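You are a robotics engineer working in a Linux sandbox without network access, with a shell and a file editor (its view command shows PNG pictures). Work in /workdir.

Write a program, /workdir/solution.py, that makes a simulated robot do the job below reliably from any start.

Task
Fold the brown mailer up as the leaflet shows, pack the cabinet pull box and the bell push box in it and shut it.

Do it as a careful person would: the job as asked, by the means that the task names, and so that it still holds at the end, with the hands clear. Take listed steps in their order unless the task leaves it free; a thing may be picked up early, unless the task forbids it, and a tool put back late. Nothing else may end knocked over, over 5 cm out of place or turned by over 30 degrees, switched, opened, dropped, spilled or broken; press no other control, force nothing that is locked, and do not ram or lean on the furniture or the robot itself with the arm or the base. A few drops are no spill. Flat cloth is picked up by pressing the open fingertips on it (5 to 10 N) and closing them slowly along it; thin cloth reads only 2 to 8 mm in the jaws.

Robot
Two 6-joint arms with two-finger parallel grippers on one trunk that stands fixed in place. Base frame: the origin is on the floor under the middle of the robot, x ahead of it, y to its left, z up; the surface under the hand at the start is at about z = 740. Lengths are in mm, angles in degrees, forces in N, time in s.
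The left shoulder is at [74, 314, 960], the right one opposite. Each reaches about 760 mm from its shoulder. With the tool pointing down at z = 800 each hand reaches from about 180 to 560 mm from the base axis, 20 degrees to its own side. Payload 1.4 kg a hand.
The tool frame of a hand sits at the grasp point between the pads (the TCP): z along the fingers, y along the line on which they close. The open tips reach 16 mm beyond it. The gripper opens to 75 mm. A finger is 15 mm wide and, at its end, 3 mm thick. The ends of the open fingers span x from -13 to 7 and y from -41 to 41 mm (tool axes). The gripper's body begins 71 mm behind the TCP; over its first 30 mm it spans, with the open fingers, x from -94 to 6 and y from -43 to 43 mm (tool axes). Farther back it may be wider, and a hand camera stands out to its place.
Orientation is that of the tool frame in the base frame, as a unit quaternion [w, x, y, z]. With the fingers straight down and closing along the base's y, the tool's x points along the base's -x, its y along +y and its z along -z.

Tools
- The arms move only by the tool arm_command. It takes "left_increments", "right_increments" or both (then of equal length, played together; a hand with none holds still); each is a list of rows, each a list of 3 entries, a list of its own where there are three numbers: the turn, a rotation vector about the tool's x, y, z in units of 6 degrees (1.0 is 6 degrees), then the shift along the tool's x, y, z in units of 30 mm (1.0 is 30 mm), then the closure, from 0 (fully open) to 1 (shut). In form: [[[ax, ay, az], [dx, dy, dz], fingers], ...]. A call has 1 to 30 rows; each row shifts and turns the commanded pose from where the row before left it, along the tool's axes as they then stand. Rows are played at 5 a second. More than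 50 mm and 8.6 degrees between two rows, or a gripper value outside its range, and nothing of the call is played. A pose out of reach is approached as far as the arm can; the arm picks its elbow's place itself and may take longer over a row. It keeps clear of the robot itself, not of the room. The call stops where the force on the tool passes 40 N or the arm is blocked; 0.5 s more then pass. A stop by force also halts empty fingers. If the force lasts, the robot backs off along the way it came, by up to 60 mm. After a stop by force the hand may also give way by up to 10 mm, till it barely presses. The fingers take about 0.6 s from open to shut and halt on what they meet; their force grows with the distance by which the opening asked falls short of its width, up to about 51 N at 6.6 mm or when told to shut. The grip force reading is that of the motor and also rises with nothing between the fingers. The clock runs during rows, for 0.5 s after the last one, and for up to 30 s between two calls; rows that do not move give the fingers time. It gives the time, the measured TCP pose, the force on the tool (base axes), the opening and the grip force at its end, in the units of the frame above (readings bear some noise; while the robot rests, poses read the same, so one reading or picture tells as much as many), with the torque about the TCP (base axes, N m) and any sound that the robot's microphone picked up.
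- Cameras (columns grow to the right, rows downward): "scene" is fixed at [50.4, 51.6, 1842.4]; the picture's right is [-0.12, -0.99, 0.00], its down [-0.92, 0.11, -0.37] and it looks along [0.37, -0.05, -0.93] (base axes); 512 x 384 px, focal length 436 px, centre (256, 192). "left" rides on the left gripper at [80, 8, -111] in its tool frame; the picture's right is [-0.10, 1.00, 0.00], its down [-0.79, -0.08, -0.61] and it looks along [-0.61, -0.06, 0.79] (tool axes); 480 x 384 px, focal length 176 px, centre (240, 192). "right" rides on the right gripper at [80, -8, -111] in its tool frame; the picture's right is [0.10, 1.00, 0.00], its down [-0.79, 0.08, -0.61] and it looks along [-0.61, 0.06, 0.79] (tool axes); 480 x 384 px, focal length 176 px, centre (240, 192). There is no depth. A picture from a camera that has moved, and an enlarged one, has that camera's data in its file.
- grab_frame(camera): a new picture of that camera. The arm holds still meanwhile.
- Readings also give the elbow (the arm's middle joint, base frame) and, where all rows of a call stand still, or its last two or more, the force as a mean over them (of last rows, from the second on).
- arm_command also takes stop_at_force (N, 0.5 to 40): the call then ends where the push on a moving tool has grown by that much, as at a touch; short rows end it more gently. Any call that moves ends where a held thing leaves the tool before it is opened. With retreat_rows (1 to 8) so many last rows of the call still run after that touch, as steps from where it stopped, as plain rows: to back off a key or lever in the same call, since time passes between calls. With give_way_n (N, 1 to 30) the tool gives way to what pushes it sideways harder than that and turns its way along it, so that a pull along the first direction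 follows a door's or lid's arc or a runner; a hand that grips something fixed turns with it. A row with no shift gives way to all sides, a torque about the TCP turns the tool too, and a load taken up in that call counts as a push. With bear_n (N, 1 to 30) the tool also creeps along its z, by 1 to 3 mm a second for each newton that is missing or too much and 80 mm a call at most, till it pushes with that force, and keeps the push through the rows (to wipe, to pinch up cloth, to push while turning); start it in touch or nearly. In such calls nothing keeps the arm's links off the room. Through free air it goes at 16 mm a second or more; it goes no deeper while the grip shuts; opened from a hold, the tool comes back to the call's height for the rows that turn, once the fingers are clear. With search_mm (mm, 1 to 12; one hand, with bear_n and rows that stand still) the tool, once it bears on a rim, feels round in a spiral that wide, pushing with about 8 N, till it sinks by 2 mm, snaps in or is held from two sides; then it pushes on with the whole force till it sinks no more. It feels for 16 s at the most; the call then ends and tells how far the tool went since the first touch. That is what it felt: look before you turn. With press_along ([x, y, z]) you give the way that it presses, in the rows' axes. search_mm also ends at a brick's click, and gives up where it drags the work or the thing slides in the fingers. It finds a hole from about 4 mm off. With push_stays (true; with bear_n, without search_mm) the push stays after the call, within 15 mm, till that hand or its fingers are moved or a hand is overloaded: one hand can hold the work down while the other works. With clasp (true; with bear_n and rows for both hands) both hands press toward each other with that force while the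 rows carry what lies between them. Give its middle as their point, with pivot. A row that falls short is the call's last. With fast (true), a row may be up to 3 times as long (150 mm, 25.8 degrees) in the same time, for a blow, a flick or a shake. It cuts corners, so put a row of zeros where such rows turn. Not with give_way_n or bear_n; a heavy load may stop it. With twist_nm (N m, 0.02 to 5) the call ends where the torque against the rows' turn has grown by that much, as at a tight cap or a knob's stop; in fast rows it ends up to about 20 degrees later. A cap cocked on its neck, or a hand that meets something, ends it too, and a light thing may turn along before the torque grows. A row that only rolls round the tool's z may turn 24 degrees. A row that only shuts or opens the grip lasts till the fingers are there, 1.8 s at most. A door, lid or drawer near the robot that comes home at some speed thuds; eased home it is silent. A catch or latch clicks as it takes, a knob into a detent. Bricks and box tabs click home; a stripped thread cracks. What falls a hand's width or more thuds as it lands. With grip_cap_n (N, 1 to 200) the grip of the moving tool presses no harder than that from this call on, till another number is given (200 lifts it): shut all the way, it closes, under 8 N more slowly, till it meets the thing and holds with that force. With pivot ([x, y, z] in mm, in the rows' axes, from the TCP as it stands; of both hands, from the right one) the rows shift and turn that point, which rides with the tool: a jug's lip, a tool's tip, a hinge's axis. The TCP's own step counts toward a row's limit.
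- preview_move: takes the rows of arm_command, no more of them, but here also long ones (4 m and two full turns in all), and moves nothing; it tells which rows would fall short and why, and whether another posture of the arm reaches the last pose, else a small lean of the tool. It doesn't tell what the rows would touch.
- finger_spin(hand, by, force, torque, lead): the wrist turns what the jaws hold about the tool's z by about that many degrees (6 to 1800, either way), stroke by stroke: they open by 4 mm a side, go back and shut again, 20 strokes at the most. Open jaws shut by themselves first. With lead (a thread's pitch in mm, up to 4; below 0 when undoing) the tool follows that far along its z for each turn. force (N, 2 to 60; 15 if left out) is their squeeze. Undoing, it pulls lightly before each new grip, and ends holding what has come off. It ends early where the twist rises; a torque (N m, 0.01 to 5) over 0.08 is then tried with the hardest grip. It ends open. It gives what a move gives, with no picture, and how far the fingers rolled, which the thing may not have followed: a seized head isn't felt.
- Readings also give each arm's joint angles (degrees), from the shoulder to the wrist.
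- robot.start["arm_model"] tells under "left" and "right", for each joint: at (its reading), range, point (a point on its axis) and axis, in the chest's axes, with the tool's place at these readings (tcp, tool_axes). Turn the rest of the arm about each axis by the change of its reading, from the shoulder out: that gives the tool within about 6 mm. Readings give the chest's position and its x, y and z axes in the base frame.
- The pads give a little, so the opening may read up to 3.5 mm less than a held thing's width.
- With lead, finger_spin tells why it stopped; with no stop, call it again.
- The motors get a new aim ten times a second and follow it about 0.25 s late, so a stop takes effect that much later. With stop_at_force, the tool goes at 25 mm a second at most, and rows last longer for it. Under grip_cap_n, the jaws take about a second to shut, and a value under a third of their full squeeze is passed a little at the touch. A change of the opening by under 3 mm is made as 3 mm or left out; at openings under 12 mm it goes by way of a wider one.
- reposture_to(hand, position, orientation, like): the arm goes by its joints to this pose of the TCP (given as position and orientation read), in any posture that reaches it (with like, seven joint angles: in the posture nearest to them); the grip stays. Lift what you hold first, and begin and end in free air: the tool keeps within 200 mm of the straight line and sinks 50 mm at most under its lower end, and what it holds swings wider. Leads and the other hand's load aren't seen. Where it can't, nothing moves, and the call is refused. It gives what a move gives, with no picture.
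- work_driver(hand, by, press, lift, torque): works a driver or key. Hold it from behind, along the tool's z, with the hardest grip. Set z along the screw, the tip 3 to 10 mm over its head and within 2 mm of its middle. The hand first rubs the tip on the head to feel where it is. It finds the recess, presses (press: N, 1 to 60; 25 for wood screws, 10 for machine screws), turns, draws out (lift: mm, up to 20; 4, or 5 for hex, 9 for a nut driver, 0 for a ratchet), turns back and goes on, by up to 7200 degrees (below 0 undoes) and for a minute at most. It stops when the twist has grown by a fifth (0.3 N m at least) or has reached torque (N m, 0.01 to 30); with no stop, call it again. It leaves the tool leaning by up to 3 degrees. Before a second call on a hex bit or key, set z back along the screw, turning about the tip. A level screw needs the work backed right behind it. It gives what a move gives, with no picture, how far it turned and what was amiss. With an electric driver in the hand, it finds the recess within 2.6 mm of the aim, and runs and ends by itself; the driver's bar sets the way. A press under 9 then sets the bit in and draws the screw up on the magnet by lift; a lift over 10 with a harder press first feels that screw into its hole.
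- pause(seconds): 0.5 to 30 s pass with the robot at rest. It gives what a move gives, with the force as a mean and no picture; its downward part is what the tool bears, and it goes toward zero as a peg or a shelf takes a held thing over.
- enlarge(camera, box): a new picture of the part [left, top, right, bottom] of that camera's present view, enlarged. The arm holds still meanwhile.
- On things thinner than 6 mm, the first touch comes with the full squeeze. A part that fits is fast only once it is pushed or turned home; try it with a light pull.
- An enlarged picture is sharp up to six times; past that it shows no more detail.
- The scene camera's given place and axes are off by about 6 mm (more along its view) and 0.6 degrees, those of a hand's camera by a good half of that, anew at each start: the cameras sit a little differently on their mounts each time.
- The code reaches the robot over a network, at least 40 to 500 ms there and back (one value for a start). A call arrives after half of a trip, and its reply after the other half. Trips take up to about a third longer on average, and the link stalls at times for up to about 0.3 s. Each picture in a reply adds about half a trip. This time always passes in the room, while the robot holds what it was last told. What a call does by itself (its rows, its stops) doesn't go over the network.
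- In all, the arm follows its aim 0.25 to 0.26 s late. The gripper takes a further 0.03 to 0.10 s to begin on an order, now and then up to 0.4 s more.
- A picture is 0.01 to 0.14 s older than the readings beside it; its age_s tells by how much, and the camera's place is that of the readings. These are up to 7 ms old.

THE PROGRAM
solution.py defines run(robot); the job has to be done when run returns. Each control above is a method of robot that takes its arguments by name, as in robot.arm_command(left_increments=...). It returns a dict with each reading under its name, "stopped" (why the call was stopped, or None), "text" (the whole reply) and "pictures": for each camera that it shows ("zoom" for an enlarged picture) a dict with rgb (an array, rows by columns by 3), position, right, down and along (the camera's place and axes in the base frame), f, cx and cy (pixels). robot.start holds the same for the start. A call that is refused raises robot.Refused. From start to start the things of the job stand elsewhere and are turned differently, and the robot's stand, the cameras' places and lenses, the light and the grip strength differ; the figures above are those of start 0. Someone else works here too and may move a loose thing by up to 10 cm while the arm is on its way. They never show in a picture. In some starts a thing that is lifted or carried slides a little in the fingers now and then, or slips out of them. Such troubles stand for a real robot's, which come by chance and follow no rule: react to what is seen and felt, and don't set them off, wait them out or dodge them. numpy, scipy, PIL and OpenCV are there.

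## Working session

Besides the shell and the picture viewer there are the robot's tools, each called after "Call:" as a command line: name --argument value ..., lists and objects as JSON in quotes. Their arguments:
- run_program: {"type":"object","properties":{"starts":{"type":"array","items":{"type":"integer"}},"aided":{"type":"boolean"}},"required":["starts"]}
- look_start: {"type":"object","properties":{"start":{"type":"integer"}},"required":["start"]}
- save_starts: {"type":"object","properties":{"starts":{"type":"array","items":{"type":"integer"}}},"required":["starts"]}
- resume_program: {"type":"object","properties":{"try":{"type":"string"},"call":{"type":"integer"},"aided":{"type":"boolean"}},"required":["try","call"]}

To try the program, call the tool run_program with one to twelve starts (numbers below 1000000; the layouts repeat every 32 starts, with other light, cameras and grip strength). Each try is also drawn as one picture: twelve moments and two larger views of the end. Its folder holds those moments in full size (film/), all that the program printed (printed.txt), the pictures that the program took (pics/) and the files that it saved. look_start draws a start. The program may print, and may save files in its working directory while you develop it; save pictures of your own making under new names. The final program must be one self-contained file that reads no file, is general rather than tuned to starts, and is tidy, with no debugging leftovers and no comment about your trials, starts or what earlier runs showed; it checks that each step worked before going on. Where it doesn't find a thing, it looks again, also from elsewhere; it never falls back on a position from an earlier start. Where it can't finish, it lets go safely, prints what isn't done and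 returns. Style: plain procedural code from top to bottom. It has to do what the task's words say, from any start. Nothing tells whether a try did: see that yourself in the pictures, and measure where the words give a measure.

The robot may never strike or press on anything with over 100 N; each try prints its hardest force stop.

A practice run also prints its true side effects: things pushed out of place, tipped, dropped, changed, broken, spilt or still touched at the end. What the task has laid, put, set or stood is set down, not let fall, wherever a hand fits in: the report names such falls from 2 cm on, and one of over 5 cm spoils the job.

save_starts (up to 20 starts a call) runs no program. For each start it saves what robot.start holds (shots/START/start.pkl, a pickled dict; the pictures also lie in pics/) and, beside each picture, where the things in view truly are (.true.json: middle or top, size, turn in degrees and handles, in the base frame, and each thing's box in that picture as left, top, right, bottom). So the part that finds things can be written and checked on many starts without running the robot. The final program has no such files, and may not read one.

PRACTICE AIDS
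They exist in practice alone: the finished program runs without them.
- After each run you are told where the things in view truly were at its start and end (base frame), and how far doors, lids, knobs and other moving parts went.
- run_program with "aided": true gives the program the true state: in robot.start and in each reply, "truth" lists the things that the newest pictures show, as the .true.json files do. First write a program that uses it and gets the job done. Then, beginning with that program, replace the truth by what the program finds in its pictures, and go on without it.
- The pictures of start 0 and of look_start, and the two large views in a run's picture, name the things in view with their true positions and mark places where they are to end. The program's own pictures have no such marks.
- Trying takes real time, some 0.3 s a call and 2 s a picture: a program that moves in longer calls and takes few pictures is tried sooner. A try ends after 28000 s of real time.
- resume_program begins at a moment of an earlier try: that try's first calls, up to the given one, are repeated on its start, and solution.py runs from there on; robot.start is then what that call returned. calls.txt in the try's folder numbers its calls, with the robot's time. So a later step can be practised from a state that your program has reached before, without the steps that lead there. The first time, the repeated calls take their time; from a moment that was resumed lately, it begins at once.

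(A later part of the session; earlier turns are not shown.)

```bash
cd /workdir && cat dev/job.py
```

```text
# ---------------------------------------------------------------- small moves
def approach(hand, T, grip, check=True):
    """Goes to a pose near the mailer and makes sure that the mailer is still where it was."""
    reach_for(hand, T, grip, 2 * check)
    if check:
        glance(hand)


def pinch(hand, what, thinnest=0.8):
    """Shuts the fingers and makes sure that they hold card."""
    move({hand: aim(hand)}, grip=1, rest=4, grip_cap_n=200)
    show(hand, 'pinch')
    if not thinnest < last[hand + '_finger_gap'] < 14:
        raise Hitch(f'{what} was missed')


def ease(hand):
    """Takes the push off a hand."""
    move({hand: aim(hand)}, push={hand: 0 * UP})


def check_way(hand, most):
    """Makes sure that the fingertip is within so many mm of where it was sent."""
    if np.linalg.norm(apply(aim(hand), TIP) - apply(tool_pose(hand), TIP)) > most:
        raise Hitch(f'the {hand} hand is held up')


def bear_down(hand, force):
    """Presses down with the force, or with a little less if the arm takes that for being blocked."""
    try:
        move({hand: aim(hand)}, push={hand: -force * UP}, rest=2)
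    except Hitch:
        move({hand: aim(hand)}, push={hand: -0.75 * force * UP}, rest=2)


def hold(hand, R, x, y):
    """Presses the shut fingers on the mailer's floor."""
    approach(hand, at(hand, R, [x, y, 90]), 1)
    move({hand: at(hand, R, [x, y, 8])}, step=15, rest=1)
    move({hand: at(hand, R, [x, y, 1])}, step=4)
    bear_down(hand, 20)


def let_go(hand, height=100):
    ease(hand)
    move({hand: shifted(aim(hand), height * UP)}, step=20)


def back_off():
    """Sets down what is carried, lets go and draws both hands back along their fingers; one that holds down is last."""
    order = sorted(HANDS, key=lambda hand: -arms[hand]['push'][2])
    for hand in order:
        relax(hand)
    for hand in order:
        for _ in range(3):
            try:
                ease(hand)
                if len(arms[hand]['load']) and last[hand + '_finger_gap'] > 12:
                    drop = apply(aim(hand), TIP)[2] - TABLE - 10
                    move({hand: shifted(aim(hand), -drop * UP)}, step=5, stop_at_force=8)
            except Hitch:
                pass
            try:
                arms[hand]['load'] = np.zeros((0, 4))
                move({hand: aim(hand)}, gap=min(75, last[hand + '_finger_gap'] + 18), rest=2)
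                T = aim(hand)
                if T[2, 3] < TABLE + 200 and clearance(hand, [arms[hand]['q']])[0] < 40:
                    move({hand: shifted(T, -55 * T[:3, 2] + 10 * UP)}, step=12)
                break
            except Hitch:
                pass


def see_to(what, done, step, tries=4):
    """Repeats a step, with a new look each time, till it is seen to be done."""
    for _ in range(tries):
        if done():
            return
        mark(what)
        try:
            step()
            look()
        except Hitch as why:
            print(f'Trying again to {what}: {why}')
            dbg(True, 'HITCH', why)
            recover()
    if not done():
        raise Unfinished(f"can't {what}")


def recover():
    """Gets the hands clear after a hitch and sees how things stand."""
    for _ in range(3):
        try:
            back_off()
            return look()
        except Hitch:
            pass
    raise Unfinished("the arms can't get clear")


# ---------------------------------------------------------------- making room
def room(M):
    """Least distance of the flat blank at M from the things on the table and from the robot."""
    rim = np.c_[apply(M, RIM_AT[::4]), np.zeros(len(RIM_AT[::4]))]
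    return min(rim[:, 0].min() - 120, *(gap_to_block(rim, *block).min() for block in things.values()))


def first_clear(places, balls):
    """The first of some poses of the mailer that keeps the balls that go with it off the leaflet, else the clearest."""
    spare = lambda M: min(gap_to_block(balls(M), *things[part]).min() for part in ('foot', 'face'))
    return max((table_pose(*place) for place in places), key=lambda M: min(spare(M), 14))


def choose_places():
    """Where the mailer is worked on at each stage, within the arms' reach and clear of the leaflet, and where the boxes wait."""
    def right_arm(*poses):
        return lambda M: np.vstack([arm_balls('right', joints_for('right', at('right', R, p, frame=M)), 0) for R, p in poses])
    world['flat'] = first_clear([(410 - k, 110 + 18 * k, -56 + 2 * k) for k in range(5)],
                                lambda M: np.c_[apply(M, RIM_AT), 0 * RIM_PANEL])
    world['left'] = table_pose(430, 10, -90)
    world['right'] = first_clear([(430, 10 + 15 * k, -90 - 5.5 * k) for k in range(4)], right_arm(
        (slant(180, 33), (256, -30, 1)), (slant(160, 45), (161, 106, 46)), (slant(160, 45), (129, 92, 21))))
    world['lid'] = first_clear([(442 - 9 * k, 10 - 4 * k, -92 - k) for k in range(3)], right_arm(
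        (slant(180, 20, 0), (170, 70, 135))))
    world['cabinet pull box'] = table_pose(380, world['flat'][1, 3] + 410, 0, TABLE + 10)
    world['bell push box'] = table_pose(340, -430, 0, TABLE + 10)
    dbg(True, 'places', [(*world[k][:2, 3].round().tolist(), round(yaw_of(world[k]))) for k in ('flat', 'right', 'lid')])


def presser(hand, point):
    """Pose of shut fingers standing on a point, leaning back toward their shoulder the farther off it is."""
    away = point[:2] - [60, -300 * SIDE[hand]]
    dip = max(np.interp(np.linalg.norm(away), [330, 560, 680], [80, 55, 38]), np.interp(point[0], [300, 380], [78, 38]))
    R = slant(np.degrees(np.arctan2(away[1], away[0])), dip, -60 * SIDE[hand])
    return pose(R, point - R @ TIP)


def drag(tracks, force, check):
    """Presses a finger of each hand on the first point of its track and draws it along the track."""
    place = lambda k, up=0: {h: presser(h, track[k] + up * UP) for h, track in tracks.items()}
    for hand in tracks:
        arms[hand]['tip'] = TIP
    swing(place(0, 70), grip=1, rest=2)
    check()
    move(place(0, 6), step=15, rest=1)
    move(place(0), step=4, push={h: -force * UP for h in tracks}, rest=1)
    for k in range(1, 6):
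        pull = {h: track[k] - track[k - 1] for h, track in tracks.items()}
        move(place(k), step=10, push={h: 0.55 * force * v / max(np.linalg.norm(v), 5) - force * UP for h, v in pull.items()})
    move({h: aim(h) for h in tracks}, push={h: 0 * UP for h in tracks})
    move({h: shifted(aim(h), 70 * UP) for h in tracks}, step=15)


def drag_blank():
    """Slides and turns the flat blank one stroke toward its place, about its middle and clear of the other things."""
    middle = twist([0, 55, 0, 0, 0, 0])
    start, goal = world['M'] @ middle, world['flat'] @ middle
    turn = rotvec(goal[:3, :3] @ start[:3, :3].T)[2]
    way_to = lambda end: [between(start, end, s) @ inv(middle) for s in np.linspace(0, 1, 6)]

    def cost(end):
        tight = np.maximum(min(15, room(world['M']), room(world['flat'])) - np.array([room(M) for M in way_to(end)[1:]]), 0).sum()
        left, unturned = apart(end, goal)
        return 6 * tight + left * (0.3 if unturned > 1 else 1) + 3 * unturned + 3 * max(apart(start, end)[0] - 170, 0)
    ends = [pose(rot(UP, np.clip(turn, -most, most)) @ start[:3, :3], goal[:3, 3] + shift)
            for most in (50, 25, 0) for shift in grid((0, -40, 40), (0, 50, -50, -100, -160), [0])]
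    way = way_to(min(ends, key=cost))
    sides = [(135, 0), (203, 0), (120, 92), (120, -92), (60, 95), (60, -95), (60, 190)]
    spots = np.array([(x, y, 0.5) for x, y in [(0, 0), (0, 95), (0, 185), (0, -95), (0, 275)] + sides + mirrored(sides, -1)])
    tracks = np.array([apply(M, spots) for M in way])
    reach = {h: np.linalg.norm(tracks[..., :2] - [60, -300 * SIDE[h]], axis=-1) for h in HANDS}
    cramped = 2 * np.maximum(310 - tracks[..., 0], 0).max(0)
    strain = {h: np.maximum(np.abs(reach[h] - 400) - 70, 0).max(0) + cramped for h in HANDS}
    across = (tracks[:, :, None, 1] - tracks[:, None, :, 1]).min(0)
    total = strain['left'][:, None] + strain['right'] + 3 * np.maximum(190 - across, 0) - 0.1 * np.minimum(across, 320)
    picks = np.unravel_index(total.argmin(), total.shape)
    dbg(True, 'drag', way[-1][:2, 3].round(), round(yaw_of(way[-1])), spots[picks[0]][:2], spots[picks[1]][:2], round(total.min()))
    drag({h: tracks[:, k] for h, k in zip(HANDS, picks)}, 7, lambda: glance('right'))


def stands_at(place, slack=1.0):
    shift, turn = apart(world['M'], world[place])
    return shift < 16 * slack and turn < 4.5 * slack


# ---------------------------------------------------------------- handling the two boxes
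def hand_for(name):
    return 'left' if ITEMS[name][0] == 'teal' else 'right'


def check_item(hand, name):
    """Looks at a box from the hand that is about to take it."""
    before = things[name][0]
    if not fit_item([take(hand)], name, before, 130):
        raise Hitch(f'the {name} is not where it was')
    where()
    shift, turn = apart(before, things[name][0])
    return shift < 25 and min(turn, 180 - turn) < 15


def item_grip(P, way, lean, along=0):
    """Tool pose with the jaws across a box at P, its camera toward one end or the other (way) and leaning from there."""
    R = rot([0, 1, 0], lean) @ axes([0, 0, -1], x=[1, 0, 0])
    return pose(rot(UP, way) @ P[:3, :3], P[:3, 3]) @ pose(R, [along, 0, -1] - R @ TIP)


def best_grip(hand, name, put, leans):
    """The way and lean that suit both the box's place and the goal, and the degrees that they leave the joints."""
    def margin(way, lean):
        poses = item_grip(things[name][0], way, lean), put(lean)
        return min(posture(hand, shifted(T, up * UP))[1] for T in poses for up in (0, 70))
    way, lean = max([(way, lean) for way in (0, 180) for lean in leans], key=lambda o: min(20, margin(*o)) - abs(o[1]) / 10)
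    return way, lean, margin(way, lean)


def pick(hand, name, way, lean):
    """Takes a box in a light grip; gives the tool's pose."""
    half = ITEMS[name][1]
    before = things[name][0]
    reach_for(hand, shifted(item_grip(before, way, lean), 70 * UP), 0)
    if not check_item(hand, name):
        raise Hitch(f'the {name} has been moved')
    T = item_grip(things[name][0], way + 180 * (apart(before, things[name][0])[1] > 90), lean)
    move({hand: shifted(T, 25 * UP)}, step=20, rest=1)
    settle(hand)
    move({hand: T}, step=10, rest=1)
    check_way(hand, 8)
    move({hand: T}, grip=1, rest=6, grip_cap_n=15)
    check_load(hand, name)
    ends = apply(inv(T) @ things.pop(name)[0], grid(np.linspace(-1, 1, 6) * (half[0] - 10), [-12, 12], [0]))
    arms[hand]['load'] = np.c_[ends, np.full(len(ends), 12)]
    return T


def check_load(hand, name):
    show(hand, 'load')
    if np.abs(2 * ITEMS[name][1][1:] - 1 - last[hand + '_finger_gap']).min() > 4:
        raise Hitch(f'the {name} is not in the fingers')


def release(hand, gap):
    move({hand: aim(hand)}, gap=gap, rest=3)
    arms[hand]['load'] = np.zeros((0, 4))


def refind(name):
    """Looks for a box from above the place where it should be, then everywhere."""
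    hand = hand_for(name)
    spot = things[name][0] if name in things else world[name]
    reach_for(hand, presser(hand, spot[:3, 3] + 190 * UP), 0)
    if not fit_item([take(hand)], name, spot, 130):
        find_item(name)
    where()


def park(name):
    """Sets a box aside, out of the blank's way; one beyond reach is first drawn nearer."""
    hand = hand_for(name)
    refind(name)
    put = lambda lean: item_grip(world[name], 180, lean)
    way, lean, margin = best_grip(hand, name, put, (0, -12, 12, 24))
    dbg(True, 'park', name, way, lean, round(margin))
    if margin < 6:
        top = things[name][0][:3, 3] + 10 * UP
        pull = 130 * unit([*([200, -330 * SIDE[hand]] - top[:2]), 0])
        drag({hand: [top + s * pull for s in np.linspace(0, 1, 6)]}, 6, lambda: None)
        things[name] = (shifted(things[name][0], pull), things[name][1])
    else:
        T = pick(hand, name, way, lean)
        move({hand: [shifted(T, 16 * UP), shifted(put(lean), 16 * UP)]}, step=18)
        move({hand: put(lean)}, step=6, rest=1)
        release(hand, 75)
        move({hand: shifted(put(lean), 80 * UP)}, step=20)
    refind(name)


def parked(name):
    return name in things and np.linalg.norm((things[name][0] - world[name])[:2, 3]) < 45


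def in_mailer(name):
    """Where a box lies in the mailer frame, if it lies in the mailer."""
    if name in things:
        spot = (inv(world['M']) @ things[name][0])[:3, 3]
        if (np.abs(spot[:2]) < [75, 50]).all():
            return spot


def look_inside():
    """Finds the boxes that have been put into the mailer."""
    reach_for('right', at('right', slant(130, 70, -100), [7, -41, 114]), 0)
    views = [take('right')]
    for name in put_in:
        if not fit_item(views, name, shifted(world['M'], 12 * UP), 70):
            find_item(name)
    world['seen inside'] = world['M']
    where()


def contents_known():
    return not put_in or 'seen inside' in world and apart(world['seen inside'], world['M'])[0] < 8


def pack(name, spot, tilt):
    """Sets a box on the mailer's floor, the hand leaning away from the lid."""
    hand, half = hand_for(name), ITEMS[name][1]
    put_in.discard(name)
    refind(name)
    if in_mailer(name) is not None:
        return put_in.add(name)
    height = 1.5 + half[1] * np.sin(np.radians(tilt)) + 9 * np.cos(np.radians(tilt))
    put = lambda lean: at(hand, leaning(tilt, lean), [*spot, height])
    way, lean, margin = best_grip(hand, name, put, (0, 10, 20, 30))
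    if margin < 3:
        return park(name)
    T = pick(hand, name, way, lean)
    B, back = put(lean), own(hand, [0, -np.tan(np.radians(tilt)), 1])
    move({hand: shifted(T, 90 * UP)}, step=20)
    swing({hand: shifted(B, 60 * back + 30 * UP)})
    check_load(hand, name)
    put_in.add(name)
    world.pop('seen inside', None)
    move({hand: shifted(B, 30 * UP)}, step=15, rest=1)
    settle(hand)
    move({hand: B}, step=5, push={hand: -2 * UP}, rest=1)
    show(hand, 'down')
    release(hand, 2 * half[1] + 7)
    move({hand: shifted(B, 90 * back)}, step=12, push={hand: 0 * UP})
    swing({hand: rest_pose(hand)}, grip=0)
    look_inside()


def leaning(tilt, lean):
    """Tool pointing down, tilted away from the lid and leaning to its own side."""
    return rot([1, 0, 0], tilt) @ rot([0, 1, 0], lean) @ axes([0, 0, -1], x=[1, 0, 0])


def push_bell_box(end):
    """Pushes the bell push box forward to Y = end with a finger behind it."""
    x, start, _ = in_mailer('bell push box')
    behind = min(start + 38, 48)
    place = lambda y, z: at('right', leaning(28, 15), [x, y, z])
    approach('right', place(behind - 25, 90), 1)
    move({'right': place(behind, 30)}, step=15, rest=1)
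    settle('right')
    move({'right': [place(behind, 12), place(end + 30, 12)]}, step=4, rest=2)
    settle('right')
    show('right', 'slid')
    move({'right': [place(end + 35, 17), place(end + 2, 100)]}, step=15)
    look_inside()


def draw_bell_box(end):
< truncated lines 357-724 >
...step=5, rest=1)
    move({hand: deep}, step=1.5, gap=12, rest=1)
    move({hand: deep}, grip=1, rest=6, grip_cap_n=200)
    show(hand, 'squeeze')
    if not 6 < last[hand + '_finger_gap'] < 12:
        raise Hitch(f"the {hand} side won't close")
    follow(hand, deep)
    folds.update({f'{hand} {part}': 90 for part in ('outer', 'top', 'inner', 'front ear', 'back ear')}, front=90, back=90)


def astride_side(hand, z, y=-18, tilt=22, x=95):
    return at(hand, over_side(90, tilt), [x, y, z])


def seat_side(hand):
    """Squeezes a rolled side, draws its inner wall down till its tabs click and presses on its top."""
    progress[hand + ' pressed'] += 1
    move({hand: aim(hand)}, gap=26, rest=2)
    move({hand: astride_side(hand, 24)}, step=10, rest=1)
    move({hand: aim(hand)}, grip=1, rest=5, grip_cap_n=200)
    move({hand: aim(hand)}, grip=1, rest=3, grip_cap_n=10)
    for force in (6, 11, 15, 19):
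        if not clicked():
            move({hand: astride_side(hand, 20)}, push={hand: -force * UP}, rest=2)
            show(hand, f'draw {force}')
    ease(hand)
    move({hand: aim(hand)}, gap=28, rest=2)
    move({hand: astride_side(hand, 80, y=-8, x=93)}, step=12)
    move({hand: aim(hand)}, gap=4, rest=3)
    settle(hand)
    for force in (6, 15):
        move({hand: astride_side(hand, 71, y=-8, x=93)}, step=3, push={hand: -force * UP}, rest=2)
    show(hand, 'seat')
    let_go(hand, 50)


def clicked():
    return sum(sound.count('click') for sound in sounds) >= 2


def close_side(hand):
    """Rolls a side in and seats it while the other hand holds the mailer down."""
    holder = OTHER[hand]
    by_front = side_home(holder)
    if by_front:
        take_front(holder, world[hand])
        lean_front(holder, 88, 15)
    else:
        if not (stands_at(hand) and 85 < folds['front'] < 90.7):
            bring_to(hand)
            look()
        hold_back_ear(holder)
    sounds.clear()
    roll_side(hand, *((-20, 22) if by_front else (8, 35)))
    seat_side(hand)
    swing({hand: rest_pose(hand)})
    if by_front:
        leave_front(holder)
    else:
        ease(holder)
        move({holder: aim(holder)}, grip=0.5, rest=2)
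        let_go(holder)


def fold_side(hand):
    """Does what a side needs next; one that stands rolled in without having clicked is pressed down again."""
    if side_home(hand):
        approach(hand, astride_side(hand, 110), 0.6)
        move({hand: astride_side(hand, 75)}, step=15, rest=1)
        settle(hand)
        seat_side(hand)
    elif open_ears(hand):
        fold_ears(hand)
    elif folds[hand + ' outer'] < 20:
        lift_side(hand)
    else:
        progress[hand + ' pressed'] = 0
        close_side(hand)


def side_seated(hand):
    return side_home(hand) and (clicked() or progress[hand + ' pressed'] >= 3)


# ---------------------------------------------------------------- the lid
def lid_frame(lid, flap=None):
    return panel_frames({'back': 90, 'lid': lid, 'flap': flap or 0})['lid' if flap is None else 'flap']


def straddle(hand, x, front, behind, lid=None, y=196):
    """Fingers from the side astride the lid, their tips x from its middle and so far before and behind it."""
    F = lid_frame(folds['lid'] if lid is None else lid)
    R = F[:3, :3] @ rot(UP, 20) @ axes([-1, 0, 0], x=[0, -1, 0])
    return at(hand, R, apply(F, [x, y, (front + behind) / 2]))


def follow_wing(hand, path):
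    """Leads the front fingertip along with a wing: its angle, how far from its crease, and the push inward and forward."""
    for angle, reach, inward, forward in path:
        c, s = np.cos(np.radians(angle)), np.sin(np.radians(angle))
        front, behind = reach * s - 3 * c - 2.5 * (angle < 80), np.interp(angle, [15, 65, 90, 115, 138], [-9, -17, -17, -6, -2.5])
        push = own(hand, lid_frame(folds['lid'])[:3, :3] @ [-inward, 0, forward])
        T = straddle(hand, 87.1 + reach * c + 3 * s, front, behind, y=np.interp(angle, [50, 138], [176, 196]))
        move({hand: T}, step=8, gap=front - behind, push={hand: push}, rest=1)
        show(hand, f'wing {angle}')


def fold_wing(hand, check, gap):
    """Folds a wing over between the opening fingers and squeezes it toward the lid till they are gap apart."""
    path = ((15, 42, 0.6, 1.8), (40, 41, 1.6, 2), (65, 41, 2.5, 1.8), (90, 41, 3, 0.8), (115, 38, 3, 0), (138, 36, 1.5, 0))
    path = [step for step in path if step[0] > folds[hand + ' wing'] - 10]
    behind = min(-14, folds[hand + ' wing'] - 10)
    front = behind if path[0][0] < 50 else 34
    approach(hand, straddle(hand, 170, front, behind, y=176), 1 - (front - behind) / 75, check)
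    move({hand: straddle(hand, 133 + (behind + 14) / 3, front, behind, y=176)}, step=15, rest=1)
    settle(hand)
    follow_wing(hand, path)
    move({hand: straddle(hand, 57, gap - 1.5, -1.5)}, step=3, gap=gap, push={hand: 0 * UP})
    folds[hand + ' wing'] = 175


def free_wing(hand):
    follow_wing(hand, [(140, 36, 0, 0), (115, 39, 0, 0), (90, 41, 0, 0)])
    move({hand: straddle(hand, 135, 40, -9, y=186)}, step=15)
    folds[hand + ' wing'] = 100


def flap_grip(flap, x=65):
    """The right hand's hold on the tuck flap from the side."""
    F = lid_frame(folds['lid'], flap)
    return at('right', F[:3, :3] @ rot(UP, 9) @ axes([-1, 0, 0], x=[0, -1, 0]), apply(F, [x, 268.6, 0]))


def fold_flap():
    """Pinches the tuck flap and turns it square; it springs half way back."""
    start = folds['flap']
    approach('right', flap_grip(start, 115), 0.55, check=False)
    for x in (92, 65):
        move({'right': flap_grip(start, x)}, step=10, rest=1)
        settle('right')
    pinch('right', 'the tuck flap')
    move({'right': [flap_grip(a) for a in np.linspace(start, 87, 9)[1:]]}, step=8, turn=4, rest=16)
    show('right', 'flap')
    move({'right': [flap_grip(a) for a in (75, 64, 52)]}, step=8, turn=4, rest=1)
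    move({'right': aim('right')}, gap=30, rest=2)
    move({'right': flap_grip(52, 120)}, step=15)
    folds['flap'] = 48


def crease_lid():
    """Tips the clamped lid most of the way down and lets it come back, so that it rests leaning forward."""
    tipped = lambda angles: {'left': [straddle('left', 57, 4.5, -1.5, a) for a in angles]}
    move(tipped(np.linspace(folds['lid'], 55, 8)[1:]), step=8, turn=3, push={'left': -6 * UP}, rest=8)
    show('left', 'tipped')
    move(tipped((45, 35, 26)), step=8, turn=3, push={'left': -3 * UP})
    ease('left')
    folds['lid'] = 26


def lid_ready():
    least = 84 if progress['wings spread'] else 90
    return min(folds['left wing'], folds['right wing']) > least and folds['flap'] > 36 and folds['lid'] > 17


def ready_lid():
    """With the left hand clamping its wing on the lid, folds the flap and the other wing, then creases the lid."""
    upright = folds['lid'] < 12 and folds['flap'] < 25
    if upright:
        take_front('right', world['lid'])
        lean_front('right', 90)
        look(['left'])
    fold_wing('left', not upright, 6)
    pinch('left', 'the wing', 3.5)
    move({'left': aim('left')}, push={'left': -10 * UP})
    if upright:
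        leave_front('right')
    look(['right'])
    if folds['flap'] <= 36:
        fold_flap()
    if folds['right wing'] <= 90:
        fold_wing('right', False, 9.5 if folds['right wing'] < 70 else 6)
        move({'right': aim('right')}, rest=10)
        show('right', 'wing')
        free_wing('right')
    look(['right'])
    if folds['flap'] > 36 and folds['right wing'] > 90 and folds['lid'] <= 17:
        swing({'right': rest_pose('right')})
        crease_lid()
    ease('left')
    free_wing('left')


def spread_wing(side):
    """Bends a wing that rests too far in back to square; the other hand pushes it with the side of its shut fingers."""
    def spot(angle, back=0):
        F = panel_frames({'back': 90, 'lid': folds['lid'], 'left wing': angle})['left wing']
        return at(hand, slant(110, 24, -90), apply(F, [-144.2, 198, 1.5]), [-18.5, 0, 4 + back])
    hand, start = OTHER[side], folds[side + ' wing'] + 14
    outside = at(hand, slant(145, 45, -45), [120, -80, 130])
    approach(hand, outside, 1)
    progress['wings spread'] += 1
    move({hand: spot(start, 40)}, step=20)
    move({hand: spot(start)}, step=10, rest=1)
    settle(hand)
    show(hand, 'inside', [-18.5, 0, 4])
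    move({hand: spot(96)}, step=3, rest=2)
    settle(hand)
    show(hand, 'spread', [-18.5, 0, 4])
    move({hand: [spot(start), spot(start, 40)]}, step=8)
    move({hand: outside}, step=20)
    folds[side + ' wing'] = 93


def astride_lid(point, finger, gap, dip):
    """The right hand's pose with its lower (1) or upper (-1) fingertip at a point, pointing toward the lid's hinge."""
    return at('right', leaning(90 - dip, 28), point, [5, finger * gap / 2, 15])


def on_lid(lid, dip):
    return astride_lid(apply(lid_frame(lid), [8, 247.6 - 32, -2.5]), -1, 75, dip)


def press_lid(start, force):
    """Presses the lid home with one finger of the right hand."""
    arms['right'].update(tip=np.array([5, -75 / 2, 15]), trim=np.zeros(6))
    move({'right': on_lid(start, 68)}, step=3, gap=75, rest=2)
    move({'right': [on_lid((start + 90) / 2, 72), on_lid(90, 75)]}, step=5, push={'right': -4 * UP}, rest=2)
    move({'right': aim('right')}, push={'right': -force * UP}, rest=15)
    show('right', 'home')
    progress['lid home'] = (tool_pose('right') - aim('right'))[2, 3] < -3
    ease('right')
    move({'right': shifted(aim('right'), own('right', [0, -20, 70]))}, step=8)
    folds.update(lid=91 if progress['lid home'] else 84, flap=92)


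def tuck_lid():
    """Lowers the lid with one finger on it and one guiding the flap in, while the left hand backs the mailer."""
    lid, flap = folds['lid'], folds['flap']
    stop = lambda y, z: at('left', slant(180, 38, 0), [-3, y, z])
    nudge = lambda lid, flap: astride_lid(apply(lid_frame(lid, flap), [8, 247.6 + 32, -2.5]), 1, 37, 55)
    approach('right', shifted(nudge(lid, flap), 45 * UP), 1 - 37 / 75)
    arms['right']['tip'] = np.array([5, 37 / 2, 15])
    move({'right': shifted(nudge(lid, flap), 8 * UP)}, step=12, rest=1)
    settle('right')
    rests, first = lid, np.maximum((lid, flap), (44, 56))
    move({'right': [nudge(*w) for w in np.linspace((lid, flap), first, 4)]}, step=6, push={'right': -1 * UP}, rest=1)
    lid, flap = first
    folds.update(lid=lid, flap=flap)
    approach('left', stop(90, 100), 1, check=False)
    move({'left': stop(76, 52)}, step=12, rest=1)
    settle('left')
    move({'left': stop(68, 52)}, step=3, rest=1, push={'left': own('left', [0, -1, 0])})
    # lid and flap angle, how far a sagging lid is lifted, the push against the flap and along it
    for *goal, lift, force, along in ((44, 72, 0, 3, -1), (45, 88, 5, 5, -0.5), (47, 103, 8, 6, 0.8), (50, 114, 6, 6, 2.1),
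                                      (57, 114, 0, 5.8, 2.4), (63, 114, 0, 5.6, 2.4), (69, 111, 0, 4.8, 2.6)):
        way = np.linspace((lid, flap), np.maximum(goal, (rests - lift, first[1])), 3)[1:]
        lid, flap = way[-1]
        push = own('right', lid_frame(lid, flap)[:3, :3] @ [0, along - max(rests - 26, 0) / 35, force])
        move({'right': [nudge(*w) for w in way], 'left': [aim('left')] * 2}, step=5, rest=1,
             push={'right': push, 'left': -0.8 * push * [1, 1, 0]})
        settle('right', within=3, tries=2, most=4)
        show('right', f'tuck {goal}')
    move({'right': nudge(72, 104), 'left': aim('left')}, step=3, push={'right': -3 * UP, 'left': 0 * UP}, rest=1)
    press_lid(74, 10)
    move({'left': [stop(80, 60), stop(85, 120)]}, step=15)


def shut_lid():
    """Does what the lid needs next."""
    curled = max(HANDS, key=lambda side: folds[side + ' wing'])
    if folds['lid'] > 72 and folds['flap'] > 80:
        approach('right', shifted(on_lid(folds['lid'], 68), 40 * UP), 0)
        press_lid(folds['lid'] - 3, 18)
    elif not lid_ready():
        ready_lid()
    elif folds[curled + ' wing'] > 99.5 and folds['lid'] < 36 and progress['wings spread'] < 3:
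        spread_wing(curled)
    else:
        tuck_lid()


# ---------------------------------------------------------------- the job
def get_ready():
    """Finds the things, clears the table's middle and lays the blank there."""
    take_stock()
    choose_places()
    for name in ITEMS:
        see_to(f'set the {name} aside', lambda: parked(name), lambda: park(name), 5)
    see_to('move the blank within reach', lambda: stands_at('flat', 1.12), drag_blank, 14)
    see_to('calibrate the arms', lambda: progress['calibrated'], lambda: progress.update(calibrated=calibrate(7, 4)))


def make_walls():
    """Stands the front and back wall up; a wing is first bent up a little as a handle for the back one."""
    loose.update(['left wing', 'front', 'left front ear', 'right front ear'])
    see_to('get a hold on the lid', lambda: folds['left wing'] > 6, raise_back, 6)
    see_to('raise the front wall', lambda: folds['front'] > 80, raise_front, 8)
    loose.update(['back', 'lid', 'left back ear', 'right back ear'])
    see_to('raise the back wall', lambda: folds['back'] > 60, raise_back)
    see_to('square the mailer up', lambda: stands_at('right'), lambda: bring_to('right'))


def make_ears():
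    for hand in ('right', 'left'):
        see_to(f'fold the {hand} ears in', lambda: not open_ears(hand), lambda: fold_ears(hand))


def make_sides():
    """Lifts both outer walls, then rolls each inner wall in till its tabs hold."""
    for hand in ('right', 'left'):
        loose.add(hand + ' outer')
        see_to(f'lift the {hand} side', lambda: folds[hand + ' outer'] > 20, lambda: lift_side(hand))
    for hand in ('right', 'left'):
        sounds.clear()
        loose.update([hand + ' top', hand + ' inner', hand + ' wing'])
        see_to(f'roll the {hand} side in', lambda: side_seated(hand), lambda: fold_side(hand), 7)
        hold_fast(f'{hand} {part}' for part in ('outer', 'top', 'inner', 'front ear', 'back ear'))
    hold_fast(['front', 'back'])


def fill_mailer():
    see_to('pack the two boxes', packed, pack_boxes, 16)


def shut_mailer():
    loose.add('flap')
    see_to('shut the lid', lambda: progress['lid home'] and folds['lid'] > 86, shut_lid, 11)


def give_up():
    """Lets go of everything and takes the hands out of the way, as far as they can move."""
    try:
        back_off()
        swing({hand: rest_pose(hand) for hand in HANDS}, grip=0)
    except Hitch as why:
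        print('The hands stay where they are:', why)


STAGES = (('laying the things out', get_ready), ('the front and back wall', make_walls), ('the ears', make_ears),
          ('the side walls', make_sides), ('packing the two boxes', fill_mailer), ('shutting the lid', shut_mailer))


def run(robot):
    connect(robot)
    for k, (_, stage) in enumerate(STAGES):
        try:
            stage()
        except (Hitch, Unfinished) as why:
            print(f'Stopped: {why}. Not done:', ', '.join(name for name, _ in STAGES[k:]))
            return give_up()
    print('Done: the mailer is folded up and shut, with both boxes in it.')
```

```bash
cd /workdir && sed -n 355,470p dev/job.py
```

```text
def draw_bell_box(end):
    """Draws the bell push box back to Y = end with a finger on its top, while the left hand holds the mailer."""
    x, start, _ = in_mailer('bell push box')
    place = lambda y, z: at('right', leaning(12, 30), [max(x, 10), y + 8, z])
    approach('left', astride_side('left', 110), 0.6)
    move({'left': astride_side('left', 52)}, step=15, rest=1)
    settle('left')
    pinch('left', 'the side wall', 5)
    bear_down('left', 10)
    above = shifted(place(start, 21), own('right', [45, -10, 85]))
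    approach('right', above, 1, check=False)
    move({'right': place(start, 30)}, step=15, rest=1)
    settle('right')
    move({'right': place(start, 21)}, step=4, push={'right': -5 * UP}, rest=1)
    move({'right': place(end, 21)}, step=4, push={'right': own('right', [0, 3.5, -5])}, rest=2)
    show('right', 'slid')
    ease('right')
    move({'right': above}, step=15)
    ease('left')
    move({'left': aim('left')}, grip=0.6, rest=2)
    let_go('left', 70)
    swing({'left': rest_pose('left')}, grip=0)
    look_inside()


def packed():
    spots = [in_mailer(name) for name in ITEMS]
    return contents_known() and all(spot is not None for spot in spots) and in_mailer('bell push box')[1] > -23


def pack_boxes():
    """Does what the packing needs next: the boxes go in side by side and leave room for the flap behind the front wall."""
    if not contents_known():
        look_inside()
    elif in_mailer('bell push box') is None:
        pack('bell push box', (10, 0), 10)
    elif in_mailer('cabinet pull box') is not None:
        draw_bell_box(-13)
    elif in_mailer('bell push box')[1] > -17:
        push_bell_box(-24)
    else:
        pack('cabinet pull box', (-2.5, 32), 24)


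# ---------------------------------------------------------------- front and back wall
def crease_torque(angle, length=190):
    """N mm that a crease takes while it is being bent to that angle."""
    return (13 * min(1, angle / 15) + 0.36 * angle) * 4.0 * length / 190


def prise(hand, panel, hinge, out, length, camera, lean, top=45):
    """Bends a flat panel up a little: one finger bears behind its crease, the other lifts its edge."""
    out, hinge = np.array([*out, 0.0]), np.array([*hinge, 1.5])
    gap = min(75, length + 11)
    camera = np.array([*camera, 0.0])
    flat = rot(np.cross(UP, camera), lean) @ axes([0, 0, -1], x=camera)
    heel = np.array([7, -np.sign(flat[:, 1] @ out) * gap / 2, 15])
    place = lambda a, up=0: at(hand, rot(np.cross(out, UP), a) @ flat, hinge + (length + 5 - gap) * out + up * UP, heel)
    bear = lambda share: heel * [1, share * SIDE[hand], 1]
    approach(hand, place(-4, 60), 1 - gap / 75)
    move({hand: place(-4, 5)}, step=15, rest=2)
    settle(hand)
    arms[hand]['tip'] = bear(0)
    move({hand: place(-4, -1)}, step=3)
    move({hand: place(-4, -2)}, push={hand: -8 * UP}, rest=1)
    show(hand, 'touch')
    arms[hand]['tip'] = bear(0.4)
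    move({hand: place(-4, -3)}, push={hand: -18 * UP}, rest=1)
    move({hand: aim(hand)}, grip=1, rest=6, grip_cap_n=12)
    show(hand, 'edge')
    arms[hand]['tip'] = bear(1)
    if last[hand + '_finger_gap'] < length - 14:
        raise Hitch(f'the edge of the {panel} was missed')
    move({hand: place(top, -2)}, turn=3, rest=1)
    folds[panel] = 18
    show(hand, 'prised')
    move({hand: aim(hand)}, grip=0, rest=2)
    ease(hand)
    move({hand: place(top / 2, 60)}, step=15)


def slide_under(hand, R, start, end, height):
    """Sets the shut fingers down beside a bent panel and slides them under its edge."""
    approach(hand, at(hand, R, [*start, 32]), 1, check=False)
    move({hand: at(hand, R, [*start, 8])}, step=15, rest=1)
    settle(hand)
    move({hand: [at(hand, R, [*start, height]), at(hand, R, [*end, height])]}, step=6, rest=1)
    show(hand, 'under')
    check_way(hand, 13)


def raise_front():
    """Pushes the front wall over till it nearly lies on the floor, so that it springs back upright."""
    if folds['front'] < 15 and not stands_at('flat', 3):
        return drag_blank()
    if folds['front'] < 15:
        return prise('left', 'front', (30, -HALF_Y), (0, -1), 66.2, (1, 0), 20, 52 - folds['front'] / 2)

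    def spot(a, off=5):
        r, x, heading, dip = (np.interp(a, [25, 45, 65, 90, 115, 140], v) for v in (
            [55, 53, 47, 41, 42, 46], [62, 58, 54, 50, 50, 50], [113, 113, 124, 138, 138, 138], [33, 33, 40, 52, 55, 57]))
        c, s = np.cos(np.radians(a)), np.sin(np.radians(a))
        T = at('right', slant(heading, dip), [x, -(HALF_Y + r * c + off * s), max(1.5, r * s - off * c)])
        return T, own('right', [0, s, c]) * crease_torque(a) / r
    hold('left', slant(180, 58), 10, 25)
    if folds['front'] < 35:
        slide_under('right', slant(113, 33), (65, -146), (65, np.interp(folds['front'], [15, 22], [-122, -116])), 2.5)
    else:
        approach('right', spot(folds['front'] - 10, 45)[0], 1, check=False)
    for a in (25, 45, 65, 90, 115, 140):
        if a > folds['front']:
            move({'right': spot(a)[0]}, step=8, turn=4, push={'right': spot(a)[1]})
            show('right', a)
            if a < 50:
                check_way('right', 26)
```

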